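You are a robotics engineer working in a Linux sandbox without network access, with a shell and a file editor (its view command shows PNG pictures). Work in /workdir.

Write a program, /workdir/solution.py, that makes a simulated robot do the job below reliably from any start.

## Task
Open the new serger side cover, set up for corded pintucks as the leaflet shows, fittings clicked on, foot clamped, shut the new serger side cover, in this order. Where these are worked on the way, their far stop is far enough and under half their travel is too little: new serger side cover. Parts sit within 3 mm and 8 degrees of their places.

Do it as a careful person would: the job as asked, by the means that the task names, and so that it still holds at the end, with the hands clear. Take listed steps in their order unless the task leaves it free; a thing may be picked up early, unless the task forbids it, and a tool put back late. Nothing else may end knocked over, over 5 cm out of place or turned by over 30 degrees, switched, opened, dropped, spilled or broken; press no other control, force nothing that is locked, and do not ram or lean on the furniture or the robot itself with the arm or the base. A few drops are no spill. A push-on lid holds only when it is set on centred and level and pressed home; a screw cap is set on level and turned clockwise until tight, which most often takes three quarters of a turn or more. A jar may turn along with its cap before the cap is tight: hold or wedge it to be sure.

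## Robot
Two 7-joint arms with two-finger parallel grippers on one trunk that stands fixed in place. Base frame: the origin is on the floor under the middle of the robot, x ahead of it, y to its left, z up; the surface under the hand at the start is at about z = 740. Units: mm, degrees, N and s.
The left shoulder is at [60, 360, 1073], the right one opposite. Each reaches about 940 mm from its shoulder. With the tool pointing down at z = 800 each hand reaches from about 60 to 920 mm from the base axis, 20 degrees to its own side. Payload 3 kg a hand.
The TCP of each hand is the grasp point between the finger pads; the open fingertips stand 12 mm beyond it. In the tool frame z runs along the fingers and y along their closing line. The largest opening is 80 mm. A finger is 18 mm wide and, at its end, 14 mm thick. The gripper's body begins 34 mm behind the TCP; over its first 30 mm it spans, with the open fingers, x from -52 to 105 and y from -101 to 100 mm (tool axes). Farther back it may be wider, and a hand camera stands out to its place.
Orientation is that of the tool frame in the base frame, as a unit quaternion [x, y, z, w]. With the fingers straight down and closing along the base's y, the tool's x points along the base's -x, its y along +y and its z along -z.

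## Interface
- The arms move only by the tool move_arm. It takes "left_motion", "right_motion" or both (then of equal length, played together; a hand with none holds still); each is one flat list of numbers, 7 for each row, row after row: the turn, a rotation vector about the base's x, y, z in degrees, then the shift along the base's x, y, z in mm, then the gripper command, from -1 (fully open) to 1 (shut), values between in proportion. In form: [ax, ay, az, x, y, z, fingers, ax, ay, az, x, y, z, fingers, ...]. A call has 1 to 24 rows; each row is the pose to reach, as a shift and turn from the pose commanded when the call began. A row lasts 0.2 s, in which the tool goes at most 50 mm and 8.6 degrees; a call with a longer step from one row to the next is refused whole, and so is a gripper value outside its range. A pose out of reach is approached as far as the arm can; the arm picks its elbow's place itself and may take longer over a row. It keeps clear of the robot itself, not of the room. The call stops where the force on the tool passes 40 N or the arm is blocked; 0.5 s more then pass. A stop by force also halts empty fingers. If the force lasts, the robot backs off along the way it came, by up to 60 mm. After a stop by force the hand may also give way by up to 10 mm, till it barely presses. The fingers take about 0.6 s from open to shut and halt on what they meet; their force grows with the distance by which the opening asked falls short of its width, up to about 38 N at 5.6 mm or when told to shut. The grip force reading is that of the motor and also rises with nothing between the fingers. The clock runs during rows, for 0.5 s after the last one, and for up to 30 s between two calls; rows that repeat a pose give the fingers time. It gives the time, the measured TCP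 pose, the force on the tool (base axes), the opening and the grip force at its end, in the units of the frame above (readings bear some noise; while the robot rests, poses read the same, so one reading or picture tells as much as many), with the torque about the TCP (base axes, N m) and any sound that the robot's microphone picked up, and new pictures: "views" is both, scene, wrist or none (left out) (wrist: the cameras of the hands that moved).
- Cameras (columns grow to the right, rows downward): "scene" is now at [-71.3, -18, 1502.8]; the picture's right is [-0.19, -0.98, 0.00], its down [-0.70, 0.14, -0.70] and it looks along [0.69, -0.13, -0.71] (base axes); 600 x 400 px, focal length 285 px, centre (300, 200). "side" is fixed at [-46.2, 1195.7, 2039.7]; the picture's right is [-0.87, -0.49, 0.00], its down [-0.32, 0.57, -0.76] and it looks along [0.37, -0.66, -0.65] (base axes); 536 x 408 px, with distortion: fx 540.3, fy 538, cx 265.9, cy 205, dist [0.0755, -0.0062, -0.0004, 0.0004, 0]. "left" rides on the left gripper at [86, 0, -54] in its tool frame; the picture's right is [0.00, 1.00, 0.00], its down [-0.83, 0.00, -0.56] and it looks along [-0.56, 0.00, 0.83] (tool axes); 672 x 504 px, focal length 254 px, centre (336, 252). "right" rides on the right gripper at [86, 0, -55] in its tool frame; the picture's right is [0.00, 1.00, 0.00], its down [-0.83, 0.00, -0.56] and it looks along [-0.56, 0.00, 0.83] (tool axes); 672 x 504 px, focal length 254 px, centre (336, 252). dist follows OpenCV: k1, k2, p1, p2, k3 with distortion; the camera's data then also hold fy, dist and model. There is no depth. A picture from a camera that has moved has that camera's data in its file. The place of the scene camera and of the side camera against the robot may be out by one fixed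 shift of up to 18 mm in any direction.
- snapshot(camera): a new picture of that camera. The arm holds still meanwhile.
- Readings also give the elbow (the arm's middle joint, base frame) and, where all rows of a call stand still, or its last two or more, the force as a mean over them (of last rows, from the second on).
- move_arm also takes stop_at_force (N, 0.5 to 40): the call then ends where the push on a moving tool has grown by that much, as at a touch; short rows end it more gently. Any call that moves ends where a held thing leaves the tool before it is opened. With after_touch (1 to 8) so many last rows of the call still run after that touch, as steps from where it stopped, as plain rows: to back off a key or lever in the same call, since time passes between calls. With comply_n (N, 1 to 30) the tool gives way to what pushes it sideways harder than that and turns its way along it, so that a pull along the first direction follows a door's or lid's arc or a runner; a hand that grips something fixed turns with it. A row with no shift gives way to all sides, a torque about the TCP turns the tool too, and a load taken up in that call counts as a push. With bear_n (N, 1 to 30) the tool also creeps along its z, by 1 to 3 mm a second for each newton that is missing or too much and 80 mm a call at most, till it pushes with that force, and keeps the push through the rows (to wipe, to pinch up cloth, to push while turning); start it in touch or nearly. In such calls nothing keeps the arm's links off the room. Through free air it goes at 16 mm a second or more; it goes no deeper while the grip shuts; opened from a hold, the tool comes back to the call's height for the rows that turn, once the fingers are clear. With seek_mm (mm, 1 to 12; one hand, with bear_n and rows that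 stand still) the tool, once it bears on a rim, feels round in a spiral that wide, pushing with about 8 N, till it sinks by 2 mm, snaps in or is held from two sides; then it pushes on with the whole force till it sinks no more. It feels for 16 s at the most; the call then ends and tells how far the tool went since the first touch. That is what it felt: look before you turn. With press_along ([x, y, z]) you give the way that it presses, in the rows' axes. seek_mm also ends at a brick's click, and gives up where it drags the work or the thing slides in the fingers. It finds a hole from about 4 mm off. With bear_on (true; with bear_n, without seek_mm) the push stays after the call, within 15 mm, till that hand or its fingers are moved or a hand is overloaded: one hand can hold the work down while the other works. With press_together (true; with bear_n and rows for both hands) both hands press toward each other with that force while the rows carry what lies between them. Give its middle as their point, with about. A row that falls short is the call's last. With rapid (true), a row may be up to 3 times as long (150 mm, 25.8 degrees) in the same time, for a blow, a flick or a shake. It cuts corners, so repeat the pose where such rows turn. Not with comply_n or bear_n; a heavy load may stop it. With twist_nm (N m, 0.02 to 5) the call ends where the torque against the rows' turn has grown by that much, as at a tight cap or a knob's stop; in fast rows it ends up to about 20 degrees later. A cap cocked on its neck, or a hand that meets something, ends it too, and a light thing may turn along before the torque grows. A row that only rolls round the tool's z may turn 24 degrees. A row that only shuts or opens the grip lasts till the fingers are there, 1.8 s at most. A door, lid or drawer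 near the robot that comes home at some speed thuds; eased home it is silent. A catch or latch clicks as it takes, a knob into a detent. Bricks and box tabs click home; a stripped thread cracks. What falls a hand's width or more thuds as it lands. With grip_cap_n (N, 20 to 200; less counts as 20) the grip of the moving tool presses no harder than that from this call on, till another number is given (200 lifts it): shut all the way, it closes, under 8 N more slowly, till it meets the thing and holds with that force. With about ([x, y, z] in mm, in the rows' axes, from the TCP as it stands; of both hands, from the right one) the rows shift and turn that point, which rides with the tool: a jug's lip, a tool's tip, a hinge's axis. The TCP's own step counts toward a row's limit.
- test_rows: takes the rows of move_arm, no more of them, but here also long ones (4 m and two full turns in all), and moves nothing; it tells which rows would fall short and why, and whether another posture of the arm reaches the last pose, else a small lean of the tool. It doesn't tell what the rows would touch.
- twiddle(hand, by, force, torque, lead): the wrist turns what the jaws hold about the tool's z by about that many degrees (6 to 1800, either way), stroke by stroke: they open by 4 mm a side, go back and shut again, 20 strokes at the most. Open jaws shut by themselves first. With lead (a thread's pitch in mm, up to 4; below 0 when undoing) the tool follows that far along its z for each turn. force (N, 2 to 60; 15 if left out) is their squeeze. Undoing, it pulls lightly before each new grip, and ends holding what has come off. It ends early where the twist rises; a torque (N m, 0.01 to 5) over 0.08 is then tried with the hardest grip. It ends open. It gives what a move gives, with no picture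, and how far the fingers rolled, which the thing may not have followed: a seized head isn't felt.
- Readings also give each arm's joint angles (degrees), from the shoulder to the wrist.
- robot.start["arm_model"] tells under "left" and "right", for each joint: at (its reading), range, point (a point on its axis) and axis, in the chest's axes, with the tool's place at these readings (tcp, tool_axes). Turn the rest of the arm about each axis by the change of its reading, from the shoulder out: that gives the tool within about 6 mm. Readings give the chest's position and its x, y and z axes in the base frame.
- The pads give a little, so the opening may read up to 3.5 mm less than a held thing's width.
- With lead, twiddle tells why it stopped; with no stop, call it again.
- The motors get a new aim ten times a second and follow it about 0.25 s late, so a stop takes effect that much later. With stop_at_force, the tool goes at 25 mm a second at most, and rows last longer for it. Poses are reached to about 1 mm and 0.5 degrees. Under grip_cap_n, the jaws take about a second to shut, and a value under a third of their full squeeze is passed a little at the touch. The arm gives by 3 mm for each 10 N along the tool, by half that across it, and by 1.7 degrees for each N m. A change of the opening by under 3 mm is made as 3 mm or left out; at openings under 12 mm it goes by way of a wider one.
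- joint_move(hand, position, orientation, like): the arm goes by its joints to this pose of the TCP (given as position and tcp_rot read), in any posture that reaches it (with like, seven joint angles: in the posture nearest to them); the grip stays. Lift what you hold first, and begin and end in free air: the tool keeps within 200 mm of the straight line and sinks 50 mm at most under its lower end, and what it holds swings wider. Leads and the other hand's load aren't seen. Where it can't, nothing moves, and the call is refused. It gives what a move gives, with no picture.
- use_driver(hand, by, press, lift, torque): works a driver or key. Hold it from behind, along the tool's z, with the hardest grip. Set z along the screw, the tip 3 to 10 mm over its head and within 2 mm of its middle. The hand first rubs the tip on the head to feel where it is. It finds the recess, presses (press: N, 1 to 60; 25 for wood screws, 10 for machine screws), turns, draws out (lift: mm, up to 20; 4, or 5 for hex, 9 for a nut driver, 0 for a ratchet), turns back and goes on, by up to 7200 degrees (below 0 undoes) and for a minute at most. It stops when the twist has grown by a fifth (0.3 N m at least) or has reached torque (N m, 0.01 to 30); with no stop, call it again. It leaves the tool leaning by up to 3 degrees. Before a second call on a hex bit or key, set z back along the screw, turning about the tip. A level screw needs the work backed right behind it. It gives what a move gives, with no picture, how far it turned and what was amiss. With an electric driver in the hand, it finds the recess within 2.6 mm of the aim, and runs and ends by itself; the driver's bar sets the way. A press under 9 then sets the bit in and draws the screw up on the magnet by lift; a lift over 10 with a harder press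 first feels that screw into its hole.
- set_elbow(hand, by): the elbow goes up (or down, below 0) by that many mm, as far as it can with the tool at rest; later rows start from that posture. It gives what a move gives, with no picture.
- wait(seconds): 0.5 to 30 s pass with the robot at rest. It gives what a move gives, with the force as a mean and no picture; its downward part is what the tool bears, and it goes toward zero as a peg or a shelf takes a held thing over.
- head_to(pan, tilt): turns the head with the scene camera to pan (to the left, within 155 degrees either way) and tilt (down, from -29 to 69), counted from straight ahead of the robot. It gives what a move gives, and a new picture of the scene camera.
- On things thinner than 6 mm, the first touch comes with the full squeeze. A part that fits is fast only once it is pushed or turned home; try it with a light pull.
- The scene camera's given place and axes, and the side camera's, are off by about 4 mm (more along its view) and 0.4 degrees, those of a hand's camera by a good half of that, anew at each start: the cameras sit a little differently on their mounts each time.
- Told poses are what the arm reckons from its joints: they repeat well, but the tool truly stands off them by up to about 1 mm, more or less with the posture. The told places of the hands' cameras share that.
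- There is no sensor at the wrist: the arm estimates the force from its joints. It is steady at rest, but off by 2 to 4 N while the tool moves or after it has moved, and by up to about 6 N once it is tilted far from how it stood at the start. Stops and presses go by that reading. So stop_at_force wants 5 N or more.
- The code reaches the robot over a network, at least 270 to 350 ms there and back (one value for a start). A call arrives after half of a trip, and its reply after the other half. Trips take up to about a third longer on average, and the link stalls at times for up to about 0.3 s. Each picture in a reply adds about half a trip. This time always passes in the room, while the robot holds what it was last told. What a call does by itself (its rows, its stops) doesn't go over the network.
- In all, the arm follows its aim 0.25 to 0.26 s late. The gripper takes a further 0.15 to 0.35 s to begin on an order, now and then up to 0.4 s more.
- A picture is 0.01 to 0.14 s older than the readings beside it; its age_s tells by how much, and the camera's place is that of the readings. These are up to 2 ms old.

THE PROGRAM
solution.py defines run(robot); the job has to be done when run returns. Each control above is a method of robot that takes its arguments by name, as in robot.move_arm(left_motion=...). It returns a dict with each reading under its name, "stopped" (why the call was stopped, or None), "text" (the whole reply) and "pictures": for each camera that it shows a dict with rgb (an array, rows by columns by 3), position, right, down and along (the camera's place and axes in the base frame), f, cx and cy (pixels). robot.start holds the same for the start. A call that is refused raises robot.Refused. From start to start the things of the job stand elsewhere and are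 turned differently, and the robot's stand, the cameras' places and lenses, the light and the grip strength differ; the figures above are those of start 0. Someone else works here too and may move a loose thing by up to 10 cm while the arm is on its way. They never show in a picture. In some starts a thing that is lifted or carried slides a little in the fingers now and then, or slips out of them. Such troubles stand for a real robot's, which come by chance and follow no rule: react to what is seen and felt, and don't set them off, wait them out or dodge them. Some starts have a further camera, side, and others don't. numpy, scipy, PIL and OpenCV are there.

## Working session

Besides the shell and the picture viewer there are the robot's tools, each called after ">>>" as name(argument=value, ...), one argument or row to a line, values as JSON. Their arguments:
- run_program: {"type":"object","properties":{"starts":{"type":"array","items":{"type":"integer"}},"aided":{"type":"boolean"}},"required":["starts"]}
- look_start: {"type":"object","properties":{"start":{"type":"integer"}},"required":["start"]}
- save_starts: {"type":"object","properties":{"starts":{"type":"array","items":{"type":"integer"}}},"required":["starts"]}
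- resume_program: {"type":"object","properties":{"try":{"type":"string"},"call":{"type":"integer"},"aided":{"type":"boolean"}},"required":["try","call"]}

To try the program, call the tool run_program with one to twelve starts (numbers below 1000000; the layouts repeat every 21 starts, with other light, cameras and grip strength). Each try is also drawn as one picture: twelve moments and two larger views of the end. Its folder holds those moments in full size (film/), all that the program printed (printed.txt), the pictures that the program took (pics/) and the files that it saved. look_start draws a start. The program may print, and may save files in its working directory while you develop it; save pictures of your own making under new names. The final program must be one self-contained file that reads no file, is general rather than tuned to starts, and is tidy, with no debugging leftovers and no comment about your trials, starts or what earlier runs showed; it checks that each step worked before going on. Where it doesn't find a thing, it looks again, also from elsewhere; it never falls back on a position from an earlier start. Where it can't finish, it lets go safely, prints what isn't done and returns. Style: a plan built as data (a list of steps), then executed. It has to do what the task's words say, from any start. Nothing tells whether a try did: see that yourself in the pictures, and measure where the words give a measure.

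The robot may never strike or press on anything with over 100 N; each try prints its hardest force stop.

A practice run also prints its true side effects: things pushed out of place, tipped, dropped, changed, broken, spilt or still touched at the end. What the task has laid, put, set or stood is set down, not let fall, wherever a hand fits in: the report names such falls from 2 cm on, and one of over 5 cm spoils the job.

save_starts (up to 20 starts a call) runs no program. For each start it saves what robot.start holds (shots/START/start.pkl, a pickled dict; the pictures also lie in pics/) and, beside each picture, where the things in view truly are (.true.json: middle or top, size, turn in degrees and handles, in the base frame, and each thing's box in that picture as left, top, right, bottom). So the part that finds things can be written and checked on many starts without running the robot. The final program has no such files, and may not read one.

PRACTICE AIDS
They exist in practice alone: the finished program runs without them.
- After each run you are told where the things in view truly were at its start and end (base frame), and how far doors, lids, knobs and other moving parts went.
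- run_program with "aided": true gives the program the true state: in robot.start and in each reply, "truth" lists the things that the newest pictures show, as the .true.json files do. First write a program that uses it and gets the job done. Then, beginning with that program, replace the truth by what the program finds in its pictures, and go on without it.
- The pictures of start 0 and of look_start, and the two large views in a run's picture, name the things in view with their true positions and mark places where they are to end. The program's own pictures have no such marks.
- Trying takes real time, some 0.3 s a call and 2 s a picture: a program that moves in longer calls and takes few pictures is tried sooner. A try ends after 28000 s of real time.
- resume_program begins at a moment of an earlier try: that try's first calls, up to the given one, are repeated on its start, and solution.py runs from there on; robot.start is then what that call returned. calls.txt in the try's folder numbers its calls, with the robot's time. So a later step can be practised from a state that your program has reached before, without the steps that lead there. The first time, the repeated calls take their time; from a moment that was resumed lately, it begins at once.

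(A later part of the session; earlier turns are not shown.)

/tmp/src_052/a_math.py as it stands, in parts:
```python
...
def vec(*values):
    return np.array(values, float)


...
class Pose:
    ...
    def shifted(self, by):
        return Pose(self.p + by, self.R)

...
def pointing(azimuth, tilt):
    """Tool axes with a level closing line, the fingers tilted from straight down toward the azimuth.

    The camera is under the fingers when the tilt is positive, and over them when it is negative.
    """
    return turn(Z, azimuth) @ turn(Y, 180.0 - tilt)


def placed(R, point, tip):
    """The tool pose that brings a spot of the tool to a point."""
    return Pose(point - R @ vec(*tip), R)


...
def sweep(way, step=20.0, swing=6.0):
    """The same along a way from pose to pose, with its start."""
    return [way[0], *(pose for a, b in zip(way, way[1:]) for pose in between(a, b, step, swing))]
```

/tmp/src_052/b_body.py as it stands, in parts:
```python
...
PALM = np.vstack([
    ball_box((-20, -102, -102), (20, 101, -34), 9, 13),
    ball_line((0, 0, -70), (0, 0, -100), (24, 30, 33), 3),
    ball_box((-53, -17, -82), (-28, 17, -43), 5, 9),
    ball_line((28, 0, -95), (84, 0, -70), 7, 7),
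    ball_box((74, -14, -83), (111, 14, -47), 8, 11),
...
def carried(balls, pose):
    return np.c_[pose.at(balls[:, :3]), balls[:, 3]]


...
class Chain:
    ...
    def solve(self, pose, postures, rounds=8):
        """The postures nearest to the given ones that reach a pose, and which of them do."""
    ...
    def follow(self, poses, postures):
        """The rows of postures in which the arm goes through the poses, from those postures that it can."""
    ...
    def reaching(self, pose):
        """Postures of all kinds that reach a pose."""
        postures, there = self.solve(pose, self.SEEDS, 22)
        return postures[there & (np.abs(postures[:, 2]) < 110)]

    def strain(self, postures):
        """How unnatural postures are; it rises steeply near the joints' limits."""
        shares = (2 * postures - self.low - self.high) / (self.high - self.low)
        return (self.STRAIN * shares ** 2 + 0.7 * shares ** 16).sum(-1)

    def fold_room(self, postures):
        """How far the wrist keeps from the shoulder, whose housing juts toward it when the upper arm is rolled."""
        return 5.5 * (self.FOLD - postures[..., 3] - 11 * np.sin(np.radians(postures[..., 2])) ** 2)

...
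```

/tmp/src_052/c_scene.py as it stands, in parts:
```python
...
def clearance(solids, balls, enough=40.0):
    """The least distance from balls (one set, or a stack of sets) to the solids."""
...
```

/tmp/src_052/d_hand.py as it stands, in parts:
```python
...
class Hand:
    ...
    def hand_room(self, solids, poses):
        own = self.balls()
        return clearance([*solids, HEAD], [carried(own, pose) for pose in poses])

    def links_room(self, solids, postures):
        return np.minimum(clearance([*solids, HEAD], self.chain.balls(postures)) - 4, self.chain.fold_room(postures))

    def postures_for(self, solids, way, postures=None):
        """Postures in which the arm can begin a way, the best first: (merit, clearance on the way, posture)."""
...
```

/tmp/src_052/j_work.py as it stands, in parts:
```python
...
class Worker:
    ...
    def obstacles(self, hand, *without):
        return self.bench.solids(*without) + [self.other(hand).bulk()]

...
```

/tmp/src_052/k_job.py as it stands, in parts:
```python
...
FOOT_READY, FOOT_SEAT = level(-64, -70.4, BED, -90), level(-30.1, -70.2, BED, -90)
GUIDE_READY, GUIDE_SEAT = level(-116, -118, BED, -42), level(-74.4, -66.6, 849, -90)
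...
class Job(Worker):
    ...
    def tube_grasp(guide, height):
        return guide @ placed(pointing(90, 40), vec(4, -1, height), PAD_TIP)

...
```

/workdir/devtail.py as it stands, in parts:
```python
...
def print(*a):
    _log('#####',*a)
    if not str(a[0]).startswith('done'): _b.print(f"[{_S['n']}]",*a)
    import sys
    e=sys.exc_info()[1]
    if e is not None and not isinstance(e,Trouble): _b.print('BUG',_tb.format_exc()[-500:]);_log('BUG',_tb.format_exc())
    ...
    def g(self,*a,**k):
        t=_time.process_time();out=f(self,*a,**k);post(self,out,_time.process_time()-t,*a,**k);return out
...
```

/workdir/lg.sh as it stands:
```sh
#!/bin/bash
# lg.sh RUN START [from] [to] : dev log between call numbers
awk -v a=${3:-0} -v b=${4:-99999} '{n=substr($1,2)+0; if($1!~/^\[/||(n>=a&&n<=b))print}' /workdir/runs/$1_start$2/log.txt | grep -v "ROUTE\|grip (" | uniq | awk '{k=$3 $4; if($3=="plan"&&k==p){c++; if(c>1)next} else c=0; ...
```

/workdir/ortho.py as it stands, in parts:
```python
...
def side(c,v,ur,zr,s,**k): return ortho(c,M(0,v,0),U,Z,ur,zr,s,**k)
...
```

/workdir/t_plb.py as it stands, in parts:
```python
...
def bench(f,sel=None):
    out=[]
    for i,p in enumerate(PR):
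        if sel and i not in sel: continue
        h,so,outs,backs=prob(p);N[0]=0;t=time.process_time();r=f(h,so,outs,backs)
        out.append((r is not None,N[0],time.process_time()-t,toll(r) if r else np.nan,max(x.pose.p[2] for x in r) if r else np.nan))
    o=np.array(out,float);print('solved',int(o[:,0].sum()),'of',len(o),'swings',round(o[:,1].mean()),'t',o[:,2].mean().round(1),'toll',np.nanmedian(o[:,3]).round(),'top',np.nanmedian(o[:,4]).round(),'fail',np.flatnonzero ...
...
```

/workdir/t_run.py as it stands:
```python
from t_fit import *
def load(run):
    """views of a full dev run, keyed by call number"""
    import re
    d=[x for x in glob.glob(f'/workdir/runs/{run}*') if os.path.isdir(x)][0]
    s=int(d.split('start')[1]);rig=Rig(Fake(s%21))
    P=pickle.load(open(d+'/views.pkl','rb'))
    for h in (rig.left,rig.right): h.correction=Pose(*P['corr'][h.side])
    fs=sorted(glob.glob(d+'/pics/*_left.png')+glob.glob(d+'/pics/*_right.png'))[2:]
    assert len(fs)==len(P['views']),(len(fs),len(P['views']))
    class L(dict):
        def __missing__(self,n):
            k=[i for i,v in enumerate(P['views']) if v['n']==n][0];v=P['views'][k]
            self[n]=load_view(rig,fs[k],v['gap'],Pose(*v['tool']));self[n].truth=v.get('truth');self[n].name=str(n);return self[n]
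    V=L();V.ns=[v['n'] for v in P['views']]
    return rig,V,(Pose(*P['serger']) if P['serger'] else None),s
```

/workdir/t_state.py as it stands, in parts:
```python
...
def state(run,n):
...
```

```bash
cd /workdir; N=60 ./lg.sh 052 124 158 222; echo; N=50 ./lg.sh 052 121 365 400
```

```text
[158 t351] ##### done: clamp the foot with the lever
[164 t362]   look right [-115.0, -70.1, 925.1] az 20 tilt 0 gap 79.7
[164 t362]   plate [0.3, -0.0, -0.1] yaw -0.2 lean 0
[164 t362]   at plate foot [-29.9, -69.6, 855.1] -88.4
[174 t384]   call move_arm right [-49.0, -70.2, 869.4] F [-1.4, 1.3, 1.5] gap 29.4 [] stopped in row 10 (right hand): the forc 
[174 t384]   touch short 2.4 [-49.0, -70.2, 869.4]
[191 t416]   look right [-115.1, -70.3, 925.0] az 20 tilt 0 gap 80.0
[191 t416]   plate [-0.1, 0.2, 0.2] yaw -0.2 lean 0
[191 t416]   at plate foot [-29.7, -69.6, 854.8] -88.0
[191 t416] ##### done: try the foot with a light pull
[193 t418]   look right [-115.1, -70.3, 925.0] az 20 tilt 0 gap 80.0
[193 t418]   plate [-0.1, 0.2, 0.2] yaw -0.2 lean 0
[193 t418]   at plate guide [-115.8, -118.3, 854.8] -41.3
[194 t420]   plan right [-114.4, -121.8, 901.0] az 69 tilt 40 None 0.1s [31.0, -19.0, 10.0, 163.0, 5.0, 35.0, 16.0]
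[194 t420] ##### trouble: click the guide into its pocket: the right hand finds no way
[197 t425]   look right [-115.2, -70.3, 925.0] az 20 tilt 0 gap 80.0
[197 t425]   plate [-0.2, 0.2, 0.2] yaw -0.2 lean 0
[197 t425]   at plate guide [-115.9, -118.3, 854.8] -41.1
[198 t427]   plan right [-114.6, -121.7, 901.0] az 69 tilt 40 None 0.1s [31.0, -19.0, 10.0, 163.0, 5.0, 35.0, 16.0]
[198 t427] ##### trouble: click the guide into its pocket: the right hand finds no way
[201 t431]   look right [-115.1, -70.3, 925.0] az 20 tilt 0 gap 80.0
[201 t431]   plate [-0.2, 0.2, 0.2] yaw -0.1 lean 0
[201 t431]   at plate guide [-116.0, -118.2, 854.8] -41.3
[202 t433]   plan right [-114.6, -121.7, 901.0] az 69 tilt 40 None 0.1s [31.0, -19.0, 10.0, 163.0, 5.0, 35.0, 16.0]
[202 t433] ##### trouble: click the guide into its pocket: the right hand finds no way
[205 t438]   look right [-115.1, -70.3, 925.0] az 20 tilt 0 gap 80.0
[205 t438]   plate [-0.1, 0.2, 0.2] yaw -0.2 lean 0
[205 t438]   at plate guide [-115.8, -118.3, 854.8] -41.3
[206 t440]   plan right [-114.5, -121.8, 901.0] az 69 tilt 40 None 0.1s [31.0, -19.0, 10.0, 163.0, 5.0, 35.0, 16.0]
[206 t440] ##### trouble: click the guide into its pocket: the right hand finds no way
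[209 t444]   look right [-115.2, -70.3, 925.0] az 20 tilt 0 gap 79.7
[209 t444]   plate [-0.2, 0.2, 0.2] yaw -0.2 lean 0
[209 t444]   at plate guide [-115.8, -118.3, 854.8] -41.3
[210 t447]   plan right [-114.6, -121.7, 901.0] az 69 tilt 40 None 0.1s [31.0, -19.0, 10.0, 163.0, 5.0, 35.0, 16.0]
[210 t447] ##### trouble: click the guide into its pocket: the right hand finds no way
[213 t451]   look right [-115.2, -70.3, 925.0] az 20 tilt 0 gap 80.0
[213 t451]   plate [-0.2, 0.2, 0.2] yaw -0.1 lean 0
[213 t451]   at plate guide [-115.9, -118.2, 854.8] -41.2
[214 t453]   plan right [-114.6, -121.7, 901.0] az 69 tilt 40 None 0.1s [31.0, -19.0, 10.0, 163.0, 5.0, 35.0, 16.0]
[214 t453] ##### trouble: click the guide into its pocket: the right hand finds no way
[217 t458]   look right [-115.1, -70.3, 925.0] az 20 tilt 0 gap 79.7
[217 t458]   plate [-0.1, 0.2, 0.2] yaw -0.2 lean 0
[217 t458]   at plate guide [-115.9, -118.2, 854.8] -41.2
[218 t460]   plan right [-114.5, -121.8, 901.0] az 69 tilt 40 None 0.1s [31.0, -19.0, 10.0, 163.0, 5.0, 35.0, 16.0]
[218 t460] ##### trouble: click the guide into its pocket: the right hand finds no way
[221 t464]   look right [-115.2, -70.3, 925.0] az 20 tilt 0 gap 79.7
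[221 t464]   plate [-0.2, 0.2, 0.2] yaw -0.1 lean 0
[221 t464]   at plate guide [-115.9, -118.2, 854.8] -41.2
[222 t466]   plan right [-114.7, -121.7, 901.0] az 69 tilt 40 None 0.1s [31.0, -19.0, 10.0, 163.0, 5.0, 35.0, 16.0]
[222 t466] ##### trouble: click the guide into its pocket: the right hand finds no way

[365 t764]   call move_arm right [54.8, -343.7, 982.1] F [0.5, 0.0, 0.3] gap 40.2 [] stopped in row 19 (right hand): the forc 
[365 t764]   touch short 3.1 [54.8, -343.7, 982.1]
[365 t764]   set_down height 0.0
[368 t768]   look right [54.7, -343.4, 1037.2] az -70 tilt -60 gap 53.2
[368 t768]   measure follow_up reel True [54.7, -340.0, 949.0] yaw -90.0 lean 0 by [0.0, -0.2, 0.0] [0.86]
[368 t768] ##### done: put the cord reel on the front pin
[368 t768]   move cap right tilt 10 10 az 45 85 room 12 11 [0.0, 0.0, 160.0] pin 3 [54.7, -339.8, 985.0] yaw 65.0 lean 0 offset 0.0 [0.0, 0.0, 0.0] 6s
[375 t788]   look right [-267.0, -387.8, 907.9] az 45 tilt 10 gap 31.2
[377 t791]   look right [-267.3, -387.4, 812.6] az 45 tilt 10 gap 31.2
[377 t791]   measure approach cap True [-266.6, -386.6, 740.0] yaw 24.9 lean 0 by [-0.3, 1.0, 0.0] [0.93]
[377 t791]   measure approach cap True [-267.1, -386.9, 740.0] yaw 24.9 lean 0 by [-0.4, -0.4, 0.0] [1.0, 0.78]
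[380 t797]   JOINTS right 11 [-17.0, 13.0, 6.0, 151.0, -147.0, -12.0, 92.0] -> [-34.0, 25.0, 20.0, 151.0, -142.0, -1.0, 81.0] model [-30.0, 24.0, 18.0, 150.0, -147.0, -2.0, 88.0]
[380 t797]   touch short 0.4 [-267.3, -387.2, 757.3]
[381 t798]   HOLD cap 19.0
[382 t802]   JOINTS right 15 [-34.0, 25.0, 20.0, 151.0, -142.0, -1.0, 81.0] -> [0.0, -4.0, -4.0, 149.0, -165.0, -30.0, 118.0] model False
[382 t802]   plan right [54.5, -340.3, 1037.6] az 85 tilt 10 None 0.1s [0.0, -4.0, -4.0, 149.0, -165.0, -30.0, 118.0]
[382 t802] ##### trouble: click the cap on over the reel: the right hand finds no way
[382 t802]   plan right [-80.2, -440.2, 782.3] az 60 tilt 10 None 0.1s [0.0, -4.0, -4.0, 149.0, -165.0, -30.0, 118.0]
[382 t802]   plan right [-102.3, -156.1, 897.3] az 30 tilt 10 None 0.1s [0.0, -4.0, -4.0, 149.0, -165.0, -30.0, 118.0]
[382 t802] ##### trouble: click the cap on over the reel: there is no place to put the cap down
[382 t802]   plan right [-80.2, -440.2, 782.3] az 60 tilt 10 None 0.1s [0.0, -4.0, -4.0, 149.0, -165.0, -30.0, 118.0]
[382 t802]   plan right [-102.3, -156.1, 897.3] az 30 tilt 10 None 0.1s [0.0, -4.0, -4.0, 149.0, -165.0, -30.0, 118.0]
[382 t802] ##### trouble: click the cap on over the reel: there is no place to put the cap down
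[382 t802]   plan right [-80.2, -440.2, 782.3] az 60 tilt 10 None 0.1s [0.0, -4.0, -4.0, 149.0, -165.0, -30.0, 118.0]
[382 t802]   plan right [-102.3, -156.1, 897.3] az 30 tilt 10 None 0.1s [0.0, -4.0, -4.0, 149.0, -165.0, -30.0, 118.0]
[382 t802] ##### trouble: click the cap on over the reel: there is no place to put the cap down
[382 t802]   plan right [-80.2, -440.2, 782.3] az 60 tilt 10 None 0.1s [0.0, -4.0, -4.0, 149.0, -165.0, -30.0, 118.0]
[382 t802]   plan right [-102.3, -156.1, 897.3] az 30 tilt 10 None 0.1s [0.0, -4.0, -4.0, 149.0, -165.0, -30.0, 118.0]
[382 t802] ##### trouble: click the cap on over the reel: there is no place to put the cap down
[382 t802]   plan right [-80.2, -440.2, 782.3] az 60 tilt 10 None 0.1s [0.0, -4.0, -4.0, 149.0, -165.0, -30.0, 118.0]
[382 t802]   plan right [-102.3, -156.1, 897.3] az 30 tilt 10 None 0.2s [0.0, -4.0, -4.0, 149.0, -165.0, -30.0, 118.0]
[382 t802] ##### trouble: click the cap on over the reel: there is no place to put the cap down
[382 t802]   plan right [-80.2, -440.2, 782.3] az 60 tilt 10 None 0.1s [0.0, -4.0, -4.0, 149.0, -165.0, -30.0, 118.0]
[382 t802]   plan right [-102.3, -156.1, 897.3] az 30 tilt 10 None 0.1s [0.0, -4.0, -4.0, 149.0, -165.0, -30.0, 118.0]
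[382 t802] ##### trouble: click the cap on over the reel: there is no place to put the cap down
[382 t802]   plan right [-80.2, -440.2, 782.3] az 60 tilt 10 None 0.2s [0.0, -4.0, -4.0, 149.0, -165.0, -30.0, 118.0]
[382 t802]   plan right [-102.3, -156.1, 897.3] az 30 tilt 10 None 0.2s [0.0, -4.0, -4.0, 149.0, -165.0, -30.0, 118.0]
[382 t802] ##### trouble: click the cap on over the reel: there is no place to put the cap down
[382 t802]   plan right [-80.2, -440.2, 782.3] az 60 tilt 10 None 0.2s [0.0, -4.0, -4.0, 149.0, -165.0, -30.0, 118.0]
[382 t802]   plan right [-102.3, -156.1, 897.3] az 30 tilt 10 None 0.1s [0.0, -4.0, -4.0, 149.0, -165.0, -30.0, 118.0]
[382 t802] ##### not done: click the cap on over the reel; stand the thread bar in the mast; turn the bar's long arm to the left; click the bar home; shut the side cover; take the 
```

```bash
cd /workdir; cat src/g_parts.py; cat src/c_scene.py
```

```text
# ---------------------------------------------------------------- the serger and its parts

BED, DECK, PIN_TOP, MAST_TOP = 855.0, 949.0, 1010.0, 1144.0
PINS = [(153.0, -186.7), (153.0, -258.8), (147.7, -335.0), (54.7, -339.8)]
MAST, BAR_DEPTH = (98.0, -278.8), 35.0
HINGE, COVER_TRAVEL = vec(0, 0, 758), 55.0
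LEVER_PIVOT = vec(0.3, 36, 912)
SERGER_BODY = {
    "bed": Block((-130, -184, TABLE), (126, -58, BED)),
    "pillar": Block((-38, -308, TABLE), (173, -183, DECK)),
    "door handle": Block((-46, -300, 866), (-36, -284, 902)),
    "head": Block((-34, -308, 920), (75, 31, 1016), 38),
    "thread guides": Block((70, -308, 940), (83, -120, 998)),
    "face": Block((-34, -58, 903), (74, 31, 975), 6),
    "take-up": Block((-42, -56, 908), (-30, -24, 1005), 3),
    "needle housing": Block((-39, -80, 922), (-15, -59, 950)),
    "needle": Block((-38, -80, 880), (25, -60, 925)),
    "slider": Block((-42, -126, 950), (-30, -102, 968)),
    "selector": Block((-44, -262, 955), (-30, -240, 975)),
    "dial": Block((-30, -329, 940), (14, -305, 984), 21),
    "feed lever": Block((-33, -331, 802), (1, -305, 815)),
    "handwheel": Block((50, -332, 786), (118, -305, 854), 33),
    "deck": Block((21, -364, 893), (191, -149, DECK)),
    "lever": Block((-30, 28, 886), (8, 44, 921)),
    "mast": Post((*MAST, DECK), MAST_TOP - DECK, 6.5),
    **{f"pin {k}": Post((*pin, DECK), PIN_TOP - DECK, 6.5, 3) for k, pin in enumerate(PINS)}}
COVER_BODY = {
    "cover wall": Block((-125, -8, -6), (126, 2, 96)),
    "cover top": Block((-129, -58, 88), (126, 2, 96)),
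    "cover front": Block((-122, -58, 0), (-80, 0, 96)),
    "cover back": Block((116, -58, 0), (126, 0, 96)),
    "cover handle": Block((-51, 0, 79), (-9, 9, 87))}
BED_EDGES = [[(*a, BED), (*b, BED)] for a, b in [
    ((-129.9, -62), (-129.9, -170)), ((-115, -183.8), (-40, -183.8)), ((-35.1, -92), (-35.1, -178)),
    ((-80, -87), (-40, -87)), ((-82.7, -60), (-82.7, -85))]]
COVER_EDGES = [[(-129.9, -15, 97), (-129.9, -52, 97)], [(-115, 1.3, 97), (-45, 1.3, 97)]]
DECK_EDGES = [[(*a, DECK), (*b, DECK)] for a, b in [
    ((190.8, -165), (190.8, -345)), ((40, -364.3), (175, -364.3)), ((100, -148.7), (175, -148.7))]]
LABEL = ("red", corners((-31.2, -92, 948.5), (-31.2, -61, 972)))
MAST_SHAPE = Shape([("any", rings((5, DECK), (5, 1108))), ("any", rings((6.5, 1108), (6.5, MAST_TOP)))])
MOUTH = Shape([("any", rings((6.5, 0))), ("black", rings((3.5, -2)))])
UPRIGHTS = [("any", rings((6.3, DECK), (3, PIN_TOP)) + (*pin, 0)) for pin in PINS] + [
    (colour, points + (*MAST, 0)) for colour, points in MAST_SHAPE.pieces]
PLATE = Shape([("black", corners((-52, -84.1, BED), (-29, -81, BED)))], [[(*a, BED), (*b, BED)] for a, b in [
    ((-82.5, -60), (-82.5, -80)), ((-80, -87.1), (-38, -87.1)), ((-34.5, -92), (-34.5, -130)),
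    ((-0.9, -90), (-0.9, -104)), ((-130, -62), (-130, -130))]])
SERGER = Shape([LABEL, *UPRIGHTS], BED_EDGES + DECK_EDGES + list(np.add(COVER_EDGES, HINGE)))


class Grasp(Pose):
    """The tool's pose in a part's frame, with the middle of its pads at a point; the fingers close to a gap.

    A grasp with a skew about the part's z becomes a straight one, as the closing fingers turn the part.
    """

    def __init__(self, R, point, gap, cost=0.0, skew=0):
        super().__init__(placed(R, vec(*point), PAD_MIDDLE).p, R)
        self.gap, self.cost, self.skew, self.opening = gap, cost, skew, max(gap + 12, 26) + 0.6 * abs(skew)
        self.straight = Grasp(turn(Z, -skew) @ R, point, gap) if skew else self

    def dip(self, pose, floor):
        """How far the open fingers reach under a floor, with the part at a pose."""
        reach = self.opening / 2 + 14
        return max(0.0, floor - (pose @ self).at(corners((-9, -reach, -6), (9, reach, 12)))[:, 2].min())

    def altered(self, shift, cost):
        return Grasp(self.R, self.at(PAD_MIDDLE) + shift, self.gap, self.cost + cost, self.skew)


def grasps_round(point, closing, gap, cost=0.0):
    """Grasps from all sides round a closing line."""
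    across = {"x": turn(Z, 90), "y": np.eye(3), "z": turn(X, 90)}[closing]
    return [Grasp(across @ turn(Y, pitch) @ turn(Z, roll), point, gap, cost)
            for pitch in range(0, 360, 10) for roll in (0, 180)]


def grasps_across(*sections):
    """Grasps on a round part that lies, at (height, width) pairs; also with the hand leaning to either side."""
    return [Grasp(turn(Z, lean) @ grasp.R, (0, 0, height), gap, k + abs(lean) / 20)
            for k, (height, gap) in enumerate(sections) for lean in (0, -22, 22, -44, 44)
            for grasp in grasps_round((0, 0, height), "y", gap)]


def grasps_from_above(gap, *lows, at=(0, 0), azimuths=(0,), usual=0, step=10):
    """Grasps whose pads reach down to one of the heights; the first height and the usual tilt cost least."""
    return [Grasp(pointing(azimuth, tilt), (*at, low + 9 * np.abs(turn(Y, tilt)[2]).sum()), gap,
                  0.04 * abs(tilt - usual) + 3 * k)
            for k, low in enumerate(lows) for azimuth in azimuths for tilt in range(60, -61, -step)]


def askew(grasps):
    return [Grasp(turn(Z, skew) @ grasp.R, grasp.at(PAD_MIDDLE), grasp.gap, grasp.cost + 3 + abs(skew) / 10, skew)
            for grasp in grasps for skew in (-40, -20, 20, 40)]


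def bar_grasps():
    """Grasps on the faces of the crossbar, from where the camera has the stem's tip in view, or nearly."""
    for grasp in (grasp for x in (-62, 62, 115) for grasp in grasps_round((x, 0, 174.3), "z", 8)):
        distance = (grasp @ HAND_CAMERA).local(174.3 * Z)[2]
        grasp.cost = 0.0 if distance > 143 else 3.0
        if distance > 110:
            yield grasp


class Kind:
    """A sort of part: how it looks, the room that it takes, and how it is gripped when it stands and when it lies.

    Its origin is in the middle of its underside. `falls` are the turns in which it can come to lie;
    let go at a lean of up to `steady` (one angle, or one about its x and one about its y), it rocks back.
    """

    def __init__(self, pieces, body, grasps=(), falls=(), fall_grasps=(), steady=0, is_round=True, heights=()):
        self.shape, self.body, self.grasps, self.fall_grasps = Shape(pieces), body, grasps, fall_grasps
        self.falls, self.steady, self.is_round, self.heights = falls, steady, is_round, (*heights, TABLE)
        self.balls = np.vstack([solid.balls() for solid in body])
        self.size = np.linalg.norm(np.ptp(self.shape.corners, axis=0))

    def lowest(self, pose):
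        return (pose.at(self.balls[:, :3])[:, 2] - self.balls[:, 3]).min()

    def resting(self, R, point):
        """Its pose when it is turned so, with its middle over a point and its lowest spot level with it."""
        pose = Pose(-R @ self.shape.middle * (1, 1, 0), R)
        return pose.shifted(point - self.lowest(pose) * Z)

    def any_yaw(self, R):
        """Whether it is the same at any yaw, when it is turned so."""
        return self.is_round and abs(R[2, 2]) > 0.98

    def attitudes(self, R, height):
        step = 360 if self.any_yaw(R) else 5 if self is BAR else 30
        return [self.resting(turn(Z, yaw) @ R, height * Z) for yaw in range(0, 360, step)]

    def leeway(self, pose):
        return (10, 10, 0, 0, 0, 0 if self.is_round else 15) if pose.upright else (10, 10, 0.2, 0.4, 0.4, 15)


def cone_kind(colour):
    return Kind([(colour, rings((27.7, 8), (18, 100), (16.5, 104))), (None, rings((12, 103), (12, 113))),
                 ("any", rings((5.8, 113.5)))],
                [Post((0, 0, 0), 103, 27.5, 17), Post((0, 0, 103), 9, 12)], grasps_from_above(39, 73, 82),
                [turn(Y, 96)], grasps_across((88, 39), (55, 46), (24, 52)), 8)


HOLDER = Kind([("grey", rings((24.7, 0), (24.7, 4))), ("grey", rings((16, 4), (12.7, 44))),
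               ("black", rings((7.2, 44.4)))],
              [Post((0, 0, 0), 4, 25), Post((0, 0, 4), 40, 16, 12.5)], grasps_from_above(27, 20, 30),
              [turn(Y, 107), turn(Y, 180)], grasps_across((30, 27), (2, 49)), 36)
REEL = Kind([("purple", rings((19, 3), (19, 33))), ("any", rings((21, 33), (21, 36))), ("black", rings((7, 36)))],
            [Post((0, 0, 0), 36, 21)], grasps_from_above(41, 20, 26),
            [turn(Y, 90)], grasps_across((28, 41), (8, 41)) + grasps_round((0, 0, 18), "z", 36, 2), 30)
CAP = Kind([("red", rings((17, 0), (17, 3))), ("red", rings((10, 3), (10, 12)))],
           [Post((0, 0, 0), 3, 17), Post((0, 0, 3), 9, 10)], grasps_from_above(19, 4.2),
           [turn(Y, 180)], grasps_round((0, 0, 1.5), "y", 33), 60)
FOOT_GRASPS = grasps_from_above(18, -2, at=(0, -4.7), azimuths=(90, -90), usual=30, step=5)
FOOT = Kind([("any", np.vstack([corners((-9.3, -8, 0), (9.3, 16, 2.4)), corners((-9.3, -20.8, 5), (9.3, -20.8, 6.6))])),
             ("orange", corners((-8.5, 14.2, 4.9), (8.5, 20.1, 4.9)))],
            [Block((-9.3, -21, 0), (9.3, 21, 8))],
            FOOT_GRASPS + askew(FOOT_GRASPS[::2]),
            [turn(Y, 180), turn(Y, 90), turn(Y, -90)],
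            grasps_round((0, 6, 2), "x", 18) + grasps_round((0, 0, 4), "y", 41), 55, False, (760.0,))
GUIDE_GRASPS = grasps_from_above(9, 2.8, at=(3.5, 0), azimuths=(0, 180), usual=30)
GUIDE = Kind([("orange", np.vstack([corners((-5, -5.7, 2), (15, 5.7, 2)), corners((-1, -5.7, 5.4), (8.5, 5.7, 5.4))])),
              ("orange", corners((-15, -6, 0), (15, 6, 2))),
              ("orange", rings((4.9, -4.3), (4.9, 4.3))[:, (0, 2, 1)] + (4, 0, 10.3))],
             [Block((-15, -6, 0), (15, 6, 3)), Block((-1, -5, 3), (9, 5, 15))],
             GUIDE_GRASPS + askew(GUIDE_GRASPS),
             [turn(Y, -143), turn(Y, 122), turn(X, 96.5), turn(X, -96.5)],
             grasps_round((3.5, 0, 6), "y", 9.5) + grasps_round((0, 0, 1), "x", 29), (0, 40), False, (756.0,))
BAR = Kind([("any", corners((-88, -7, 170.5), (170, 7, 178))), ("any", rings((3, 0), (3, 170.5)))],
           [Post((0, 0, 0), 169, 3), Block((-89, -7, 170), (171, 21, 178))], list(bar_grasps()),
           [turn(X, 88.7), turn(X, -84)], list(bar_grasps()), is_round=False)
STEM = Shape([("any", rings((3, 0), (3, 90)))])
BAR_IN_STAND = Shape([*BAR.shape.pieces, (None, rings((12, -10), (12, 55)))])
STAND = Kind([("wood", corners((-50, -40, 10), (50, 40, 10))), ("any", rings((12, 10), (12, 65)))],
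             [Block((-50, -40, 0), (50, 40, 10)), Post((0, 0, 10), 55, 12)], is_round=False)


class Part:
    """A part, where it was last seen, and whether it is still to be fitted."""

    def __init__(self, name, kind):
        self.name, self.kind, self.pose, self.seen, self.loose = name, kind, None, None, True

    def unplace(self):
        self.seen, self.pose = self.middle(), None

    def located(self):
        if self.pose is None:
            raise Trouble(f"the {self.name} isn't to be seen")
        return self

    def middle(self):
        return self.pose.at(self.kind.shape.middle) if self.pose else self.seen

    def is_at(self, pose, tolerance):
        return self.located().pose.upright and np.linalg.norm(self.pose.p - pose.p) < tolerance

    def solids(self):
        return [solid.moved(self.pose) for solid in self.kind.body]


# ---------------------------------------------------------------- things in the way

def joined(a, b):
    """The signed distance to a corner, from the signed distances to its two faces."""
    return np.hypot(np.maximum(a, 0), np.maximum(b, 0)) + np.minimum(np.maximum(a, b), 0)


class Solid:
    """Something that fills part of the box of the given half sizes round its frame's origin."""

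    def __init__(self, frame, half):
        self.frame, self.half = frame, vec(*half)
        reach = np.abs(frame.R) @ self.half
        self.low, self.high = frame.p - reach, frame.p + reach

    def moved(self, pose):
        other = copy.copy(self)
        Solid.__init__(other, pose @ self.frame, self.half)
        return other

    def corners(self):
        return self.frame.at(corners(-self.half, self.half))


class Block(Solid):
    """A box between two corners, its edges along y rounded."""

    def __init__(self, low, high, rounding=0.0):
        super().__init__(Pose((vec(*low) + high) / 2), (vec(*high) - low) / 2)
        self.rounding = rounding

    def distance(self, points):
        d = np.abs(self.frame.local(points)) - self.half
        return joined(joined(d[..., 0] + self.rounding, d[..., 2] + self.rounding) - self.rounding, d[..., 1])

    def balls(self):
        return carried(ball_box(-self.half, self.half, min(*self.half, 4), 10), self.frame)


class Post(Solid):
    """A cylinder or cone on its foot."""

    def __init__(self, foot, height, radius, top_radius=None):
        self.radii = radius, top_radius or radius
        super().__init__(Pose(vec(*foot) + height / 2 * Z), (max(self.radii), max(self.radii), height / 2))

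    def radius(self, z):
        return np.interp(z, (-self.half[2], self.half[2]), self.radii)

    def distance(self, points):
        x, y, z = np.moveaxis(self.frame.local(points), -1, 0)
        return joined(np.hypot(x, y) - self.radius(z), np.abs(z) - self.half[2])

    def balls(self):
        size = min(*self.half, 3)
        heights = np.linspace(size - self.half[2], self.half[2] - size, math.ceil((self.half[2] - size) / 6) + 1)
        points = rings(*[(self.radius(z) - size, z) for z in heights], count=1 if self.half[0] <= size else 14)
        return np.c_[self.frame.at(points), np.full(len(points), size)]


class Relief:
    """Things of no known shape, given as heights over a grid on the table."""

    def __init__(self, cells, heights):
        self.spacing = cells[1, 0, 0] - cells[0, 0, 0]
        self.low, self.high = cells[0, 0] + TABLE * Z, cells[-1, -1] + max(heights.max(), TABLE) * Z
        levels = np.arange(TABLE, self.high[2] + 80, self.spacing)
        self.field = ndimage.distance_transform_edt(levels > heights[..., None], self.spacing) - self.spacing / 2

    def distance(self, points):
        return ndimage.map_coordinates(self.field, (points - self.low).T / self.spacing, order=1, mode="nearest")


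class Balls:
    """A body made of balls."""

    def __init__(self, balls):
        self.balls = balls
        self.low, self.high = (balls[:, :3] - balls[:, 3:]).min(0), (balls[:, :3] + balls[:, 3:]).max(0)

    def distance(self, points):
        return (np.linalg.norm(points[:, None] - self.balls[:, :3], axis=-1) - self.balls[:, 3]).min(1)


def clearance(solids, balls, enough=40.0):
    """The least distance from balls (one set, or a stack of sets) to the solids."""
    balls = np.asarray(balls)
    flat = balls.reshape(-1, 4)
    least = np.full(len(flat), enough)
    low, high = flat[:, :3] - flat[:, 3:] - enough, flat[:, :3] + flat[:, 3:] + enough
    lowest, highest = low.min(0, initial=np.inf), high.max(0, initial=-np.inf)
    for solid in solids:
        if (solid.low < highest).all() and (solid.high > lowest).all():
            near = np.flatnonzero(((low < solid.high) & (high > solid.low)).all(1))
            least[near] = np.minimum(least[near], solid.distance(flat[near, :3]) - flat[near, 3])
    return least.reshape(balls.shape[:-1]).min(-1)


def distances(solids, points, enough=40.0):
    """The distance from each of the points to the solids."""
    return clearance(solids, np.insert(points, 3, 0, axis=-1)[..., None, :], enough)
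```

```bash
cd /workdir; export OMP_NUM_THREADS=1; cat > t_tmp.py <<'E'
from t_state import *
j=state('052_start124',194)
print(j.bench.serger.p, j.bench.serger.yaw)
h=j.right;g=j.parts['guide']
print(h.chain.low,h.chain.high)
pose, seat = j.tube_grasp(g.pose, 6), j.bench.plate @ GUIDE_SEAT
way=[pose.shifted(25*Z),pose,j.tube_grasp(seat,16),j.tube_grasp(seat,6)]
h.opening=h.gap=14
solids=j.obstacles(h)
print(h.hand_room(solids,way))
for h in (j.right,j.left):
  print(h.side)
  for w in way:
    P=h.chain.reaching(w);print(len(P), np.round(np.sort(h.links_room(solids,P))[::-1][:5],1))
  rows=h.chain.follow(sweep(way),h.chain.reaching(way[0]));print(rows.shape)
  if len(rows):
    rooms=h.links_room(solids,rows).min(1)
    for k in np.argsort(-rooms)[:5]: print(rooms[k].round(1),rows[k,0].round(),rows[k,-1].round(),h.chain.fold_room(rows[k]).min())
E
python t_tmp.py
```

```text
[417.99095822 -29.76152425   0.        ] 20.053380734466355
[-164.  -99. -164.    6. -164.  -33. -209.] [164.  99. 164. 171. 164. 179. 119.]
[10.47699876  2.         11.21967503  1.21967503]
right
83 [35.1 34.9 34.9 34.9 34.7]
75 [36. 36. 36. 36. 36.]
78 [36. 36. 36. 36. 36.]
77 [36. 36. 36. 36. 36.]
(26, 13, 7)
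-24.0 [  99.  -35.  -96.  154. -161.   -8.   90.] [ 114.  -39.  -89.  164. -131.   43.  115.] -23.9641583404593
-24.0 [  99.  -35.  -96.  154. -160.   -8.   88.] [ 114.  -39.  -89.  164. -131.   43.  115.] -23.96415834377075
-24.0 [  99.  -35.  -96.  154. -161.   -8.   90.] [ 114.  -39.  -89.  164. -131.   43.  115.] -23.964158357975542
-24.0 [  99.  -35.  -96.  154. -160.   -8.   89.] [ 114.  -39.  -89.  164. -131.   43.  115.] -23.964158359628456
-24.0 [  99.  -35.  -96.  154. -160.   -8.   89.] [ 114.  -39.  -89.  164. -131.   43.  115.] -23.96415836776835
left
90 [36. 36. 36. 36. 36.]
88 [36. 36. 36. 36. 36.]
57 [-43.  -43.3 -43.4 -43.4 -43.7]
56 [-49.  -49.2 -49.6 -49.7 -49.7]
(49, 13, 7)
-144.8 [115.  68. -68.  82.  27.  89. 115.] [134.  59. -68. 124.  24.  34.  77.] 203.2403449927314
-145.4 [114.  67. -67.  82.  26.  88. 116.] [134.  59. -68. 124.  25.  34.  76.] 203.31468351598866
-145.4 [114.  67. -67.  82.  26.  88. 116.] [134.  59. -68. 124.  25.  34.  76.] 203.31468351598843
-145.4 [114.  67. -67.  82.  26.  88. 116.] [134.  59. -68. 124.  25.  34.  76.] 203.31468351598843
-145.4 [114.  67. -67.  82.  26.  88. 116.] [134.  59. -68. 124.  25.  34.  76.] 203.31468351598903
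```

```bash
cd /workdir; export OMP_NUM_THREADS=1; cat >> t_tmp.py <<'E'
h=j.right
print('----')
P=h.chain.reaching(way[0]);S=sweep(way)
print(len(S))
good=P[np.argsort(h.chain.strain(P))[:6]]
for q in good:
    print('start',q.round(),h.chain.strain(q).round(2))
    for s in S:
        q2,there=h.chain.solve(s,q[None]);print('   ',s.p.round(),q2[0].round(),there[0],np.abs(q2[0]-q).max().round());q=q2[0]
    break
E
python t_tmp.py | sed -n '/----/,$p'; grep -n "def between" -A22 src/a_math.py; ls runs | grep -E "start(19|40|61|82|103)$"
```

```text
----
13
start [  88.  -31.  -60.  166.  109.    0. -152.] 0.65
    [ 352. -183.  901.] [  88.  -31.  -60.  166.  109.    0. -152.] True 0.0
    [ 352. -183.  888.] [  87.  -25.  -60.  165.  112.    6. -155.] True 6.0
    [ 352. -183.  876.] [  88.  -20.  -61.  165.  115.   10. -157.] True 5.0
    [ 354. -177.  876.] [  86.  -16.  -57.  163.  127.   11. -162.] True 12.0
    [ 356. -170.  877.] [  84.  -13.  -53.  162.  138.   12. -166.] True 11.0
    [ 358. -163.  877.] [  81.  -11.  -49.  160.  149.   12. -171.] True 11.0
    [ 360. -156.  878.] [  78.   -9.  -46.  159.  161.   12. -176.] True 11.0
    [ 362. -149.  878.] [  12.   -7.   26.  159.  161.   14. -162.] True 72.0
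    [ 364. -142.  879.] [ -28.  -14.   73.  159.  160.   15. -146.] True 46.0
    [ 366. -136.  879.] [ -35.  -21.   85.  157.  161.   14. -135.] True 12.0
    [ 368. -129.  880.] [ -39.  -27.   93.  155.  160.   11. -123.] True 12.0
    [ 370. -122.  880.] [ -41.  -30.   98.  153.  161.    8. -114.] True 8.0
    [ 370. -122.  870.] [ -44.  -32.  101.  153.  161.   10. -113.] True 3.0
146:def between(a, b, step=45.0, swing=8.0, fewest=1):
147-    """Poses along the straight way from a to b, without a."""
148-    w = rotation_vector(b.R @ a.R.T)
149-    n = max(fewest, math.ceil(np.linalg.norm(b.p - a.p) / step), math.ceil(np.linalg.norm(w) / swing))
150-    return [Pose(a.p + (b.p - a.p) * k / n, from_vector(w * k / n) @ a.R) for k in range(1, n + 1)]
151-
152-
153-def sweep(way, step=20.0, swing=6.0):
154-    """The same along a way from pose to pose, with its start."""
155-    return [way[0], *(pose for a, b in zip(way, way[1:]) for pose in between(a, b, step, swing))]
156-
027_start19
041_start19
045_start40
```

```bash
cd /workdir; grep -n "done: try the foot" -A22 runs/045_start40/log.txt | cut -c1-200; grep -n "def pointing" -B1 -A12 src/a_math.py; python - <<'E'
import pickle
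s=pickle.load(open('/workdir/shots/19/start.pkl','rb'))
import pprint;pprint.pprint(s['arm_model']['right'])
E
```

```text
194:[291 t614] ##### done: try the foot with a light pull
195-[293 t616]   look right [-115.3, -69.7, 924.9] az 20 tilt 0 gap 80.0
196-[293 t616]   plate [0.5, -0.1, -0.1] yaw 0.0 lean 0
197-[293 t616]   at plate guide [-116.2, -118.5, 855.1] -41.2
198-[294 t618]   grip (14,) 13.9
199-[294 t618]   plan right [-113.8, -122.7, 901.0] az 69 tilt 40 (92, np.int64(91)) 15.1s [31.0, -19.0, 10.0, 164.0, 6.0, 35.0, 16.0]
200-[299 t644]   ROUTE END right [99.0, -35.0, -101.0, 156.0, -145.0, -7.0, 69.0] planned [98.0, -35.0, -101.0, 157.0, -141.0, -7.0, 64.0]
201-[303 t651]   call move_arm right [-113.8, -121.9, 875.4] F [1.4, -0.6, -1.5] gap 14.0 [] stopped in row 9 (right hand): the force 
202-[303 t651]   touch short 3.5 [-113.8, -121.9, 875.4]
203-[305 t654]   call move_arm right [-113.7, -122.4, 877.3] F [1.1, 0.0, -1.9] gap 9.7 [] stopped in row 1 (right hand): the force on the tool passed its limit at 40 N (the readings are from after th
204-[305 t654]   grip (0,) 9.7
205-[305 t654]   HOLD guide 9.7
206-[306 t657]   JOINTS right 11 [102.0, -41.0, -108.0, 157.0, -141.0, -2.0, 59.0] -> [111.0, -41.0, -87.0, 164.0, -129.0, 44.0, 112.0] model [110.0, -59.0, -91.0, 167.0, -131.0, 58.0, 100.0]
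207-[309 t661]   call move_arm right [-75.3, -70.6, 871.9] F [0.3, 0.1, 0.0] gap 9.6 [] stopped in row 5 (right hand): the force 
208-[309 t661]   touch short 5.0 [-75.3, -70.6, 871.9]
209-[309 t661]   set_down height 2.0
210-[310 t663]   grip (15,) 14.6
211-[311 t665]   JOINTS right 4 [113.0, -47.0, -90.0, 164.0, -130.0, 49.0, 109.0] -> [106.0, -36.0, -80.0, 164.0, -125.0, 39.0, 113.0] model [108.0, -47.0, -84.0, 166.0, -126.0, 48.0, 106.0]
212-[312 t667]   grip (0,) 0.0
213-[315 t672]   call move_arm right [-75.0, -70.6, 880.0] F [0.5, -0.5, -0.4] gap 0.0 [] stopped in row 8 (right hand): the force 
214-[316 t674]   call move_arm right [-74.6, -70.4, 879.9] F [0.4, -1.2, 0.3] gap 0.0 [] stopped in row 5 (right hand): the force 
215-[316 t674]   touch short 5.0 [-74.6, -70.4, 879.9]
216-[319 t678]   call move_arm right [-74.8, -70.6, 878.2] F [1.1, -4.0, 19.7] gap 0.0 ['heard: snap']  
123-
124:def pointing(azimuth, tilt):
125-    """Tool axes with a level closing line, the fingers tilted from straight down toward the azimuth.
126-
127-    The camera is under the fingers when the tilt is positive, and over them when it is negative.
128-    """
129-    return turn(Z, azimuth) @ turn(Y, 180.0 - tilt)
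130-
131-
132-def placed(R, point, tip):
133-    """The tool pose that brings a spot of the tool to a point."""
134-    return Pose(point - R @ vec(*tip), R)
135-
136-
{'at': [3.23, -35.43, -3.99, 131.02, -2.33, 84.28, 0.21],
 'axis': [[0.0, 0.0, 1.0],
          [-0.0564, 0.9984, 0.0],
          [-0.5787, -0.0327, 0.8149],
          [0.0003, 0.9992, 0.0403],
          [0.9951, 0.0036, -0.0985],
          [-0.0037, 1.0, -0.0002],
          [0.0012, -0.0002, -1.0]],
 'point': [[60.0, -360.0, 0.0],
           [60.0, -360.0, 0.0],
           [-122.9, -370.3, 257.5],
           [-55.6, -372.3, 305.2],
           [334.7, -374.2, 349.4],
           [334.7, -374.2, 349.4],
           [422.8, -373.9, 242.5]],
 'range': [[-164.0, 164.0],
           [-99.0, 99.0],
           [-164.0, 164.0],
           [6.0, 174.0],
           [-164.0, 164.0],
           [-33.0, 179.0],
           [-209.0, 119.0]],
 'slides': [False, False, False, False, False, False, False],
 'tcp': [422.9, -373.9, 142.5],
 'tool_axes': [[-1.0, 0.0, -0.0012],
               [0.0, 1.0, -0.0002],
               [0.0012, -0.0002, -1.0]]}
```

```bash
cd /workdir; export OMP_NUM_THREADS=1; cat t_choose.py | head -50; cat > t_tmp.py <<'E'
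from t_state import *
for run,n in (('052_start124',194),):
  j=state(run,n);g=j.parts['guide'];F0=j.bench.serger
  for dx,dy in [(0,0),(0,100),(0,200),(50,0),(100,100),(200,0),(200,200)]:
    j.bench.serger=F0.shifted(vec(dx,dy,0));j.bench.plate=j.bench.serger;j.bench.clutter=[]
    for p in j.parts.values(): p.pose=None
    j.parts['foot'].pose=j.bench.serger@FOOT_SEAT
    gp=j.bench.serger@GUIDE_READY;seat=j.bench.serger@GUIDE_SEAT
    out=[]
    for h in (j.right,j.left):
      h.opening=h.gap=14
      solids=j.obstacles(h)
      for tilt in (25,30,40,50,-45,-50,-55,-60):
        G=lambda P,height:P@placed(pointing(90*np.sign(tilt),tilt),vec(4,-1,height),(9*np.sign(tilt),0,12))
        way=[G(gp,31),G(gp,6),G(seat,16),G(seat,6)]
        room=h.hand_room([s for s in j.bench.solids('bed','cover top','foot')],sweep(way)).min()
        palm=clearance(j.bench.solids(),[carried(PALM,p) for p in sweep(way)]).min()
        P=h.postures_for(solids,way)
        out.append(f"{h.side[0]}{tilt}:{palm:.0f}/"+(f"{P[0][0]:.1f}" if P else '-'))
    print(dx,dy,' '.join(out))
E
python t_tmp.py
```

```text
from t_fit import *
import time,built
from t_state import state,worst
def run_of(s): return sorted(glob.glob(f'runs/0[34]*_start{s}/state_*.b64'),key=lambda f:(f[5:8] not in('042','039','036','037'),f[5:8],-int(f.split('_')[-1][:-4])))
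def bench_of(s):
    fs=run_of(s);last=fs[-1].split('/')[1];ns=sorted(int(f.split('_')[-1][:-4]) for f in fs if f.split('/')[1]==last)
    b=next(b for b in (state(last,n).bench for n in ns[1:]) if b.clutter)
    for k,p in truth(s):
        if k in('foot',) and b.parts[k].pose is None: b.parts[k].pose=p
    return b
H=('holder 1','holder 2','holder 3')
JOBS=[(('foot',),None,FOOT_READY),(('guide',),None,GUIDE_READY),(H,1,DECK),(H,0,DECK),(H,2,DECK),(('yellow cone',),1,DECK+4),(('orange cone',),0,DECK+4),(('blue cone',),2,DECK+4),(('reel',),3,DECK),(('cap',),3,DECK+36),(('bar',),None,None)]
def targets(b,names,pin,h):
    if pin is not None:
        seat=b.seat(pin,h);return [seat]+[seat.raised(8),seat.raised(17)]*(names==H)
    if h is not None: return [Spot([b.serger@h],('bed','cover top'),12)]
    return [Spot([b.serger@level(*MAST,MAST_TOP-35,90+a)],('mast',),55,0.03*abs(a)) for a in range(-180,180,20)]
def tl(R): return math.copysign(math.degrees(math.acos(-R[2,2])),tilt_of(R))
def told(leg):
    _,p,a,c=leg;o=c.spot.offset
    return (f"{a.hand.side[0].upper()}{tl(a.pose.R):.0f}"+(f">{tl(c.pose.R):.0f}" if abs(tl(a.pose.R)-tl(c.pose.R))>1 else '')+f"({a.score:.0f}{'s'*(len(a.loaded)>1)},{c.score:.0f})"+(f'^{o.p[2]:.0f}' if o.p[2]>1 and o.R[2,2]>0.9999 else '')+(f'L{math.degrees(math.acos(o.R[2,2])):.0f}' if o.R[2,2]<0.9999 else '')).replace('(12,12)','')
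def legs(rig,b,names,pin,h):
    T=targets(b,names,pin,h);out=[];parts=[b.parts[n] for n in names if b.parts[n].loose]
    for rep in range(5):
        try: leg=Chooser(b,(rig.right,rig.left)).next_leg(parts,T)
        except Trouble as t: out.append('!!');break
        leg.part.pose=leg.leave.place;done=leg.leave.spot in T
        out.append(('ASIDE' if leg.part not in parts else '')+told(leg)+('' if done else '@'+leg.leave.spot.ground[0][0]+'u'*(not leg.part.pose.upright))+(f'a{leg.leave.spot.cost/.03:.0f}' if done and h is None else ''))
        if done: leg.part.loose=False;return '+'.join(out)
    parts[0].pose,parts[0].loose=T[0].poses[0],False
    return '+'.join(out)
if __name__=='__main__':
  for s in map(int,sys.argv[1:]):
    rig=Rig(Fake(s));b=bench_of(s);line=[];t0=time.time()
    for k,job in enumerate(JOBS):
        if k==2: b.cover=55;b.parts['foot'].pose=b.serger@FOOT_SEAT;b.parts['guide'].pose=b.serger@GUIDE_SEAT
        line.append(job[0][0][:3]+':'+legs(rig,b,*job))
    print(s,' '.join(line),f'{time.time()-t0:.0f}s',flush=True)
0 0 r25:1/-0.8 r30:4/-1.1 r40:11/- r50:17/- r-45:1/- r-50:7/- r-55:10/- r-60:8/- l25:1/- l30:4/- l40:11/- l50:17/- l-45:1/0.5 l-50:7/0.5 l-55:10/0.5 l-60:8/0.4
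0 100 r25:1/0.3 r30:4/-0.1 r40:11/-0.4 r50:17/- r-45:1/-0.5 r-50:7/- r-55:10/- r-60:8/- l25:1/- l30:4/- l40:11/- l50:17/- l-45:1/0.5 l-50:7/0.5 l-55:10/0.5 l-60:8/0.5
0 200 r25:1/0.2 r30:4/-0.0 r40:11/-0.2 r50:17/-0.4 r-45:1/-0.0 r-50:7/-0.1 r-55:10/-0.4 r-60:8/- l25:1/- l30:4/- l40:11/- l50:17/- l-45:1/0.5 l-50:7/0.5 l-55:10/0.5 l-60:8/0.5
50 0 r25:1/0.4 r30:4/-0.1 r40:11/-0.4 r50:17/- r-45:1/-1.3 r-50:7/- r-55:10/- r-60:8/- l25:1/- l30:4/- l40:11/- l50:17/- l-45:1/0.5 l-50:7/0.5 l-55:10/0.5 l-60:8/0.4
100 100 r25:1/0.2 r30:4/0.4 r40:11/-0.1 r50:17/-0.2 r-45:1/-0.1 r-50:7/-0.1 r-55:10/-0.3 r-60:8/- l25:1/- l30:4/- l40:11/- l50:17/- l-45:1/0.5 l-50:7/0.5 l-55:10/0.5 l-60:8/0.5
200 0 r25:1/0.5 r30:4/0.4 r40:11/0.2 r50:17/-0.2 r-45:1/0.0 r-50:7/-0.1 r-55:10/-0.3 r-60:8/- l25:1/-0.1 l30:4/-0.2 l40:11/- l50:17/- l-45:1/- l-50:7/- l-55:10/- l-60:8/-
200 200 r25:1/0.5 r30:4/0.5 r40:11/0.4 r50:17/-0.0 r-45:1/0.3 r-50:7/0.1 r-55:10/-0.1 r-60:8/-0.4 l25:1/0.1 l30:4/-0.0 l40:11/-0.7 l50:17/- l-45:1/0.5 l-50:7/0.5 l-55:10/0.5 l-60:8/0.5
```

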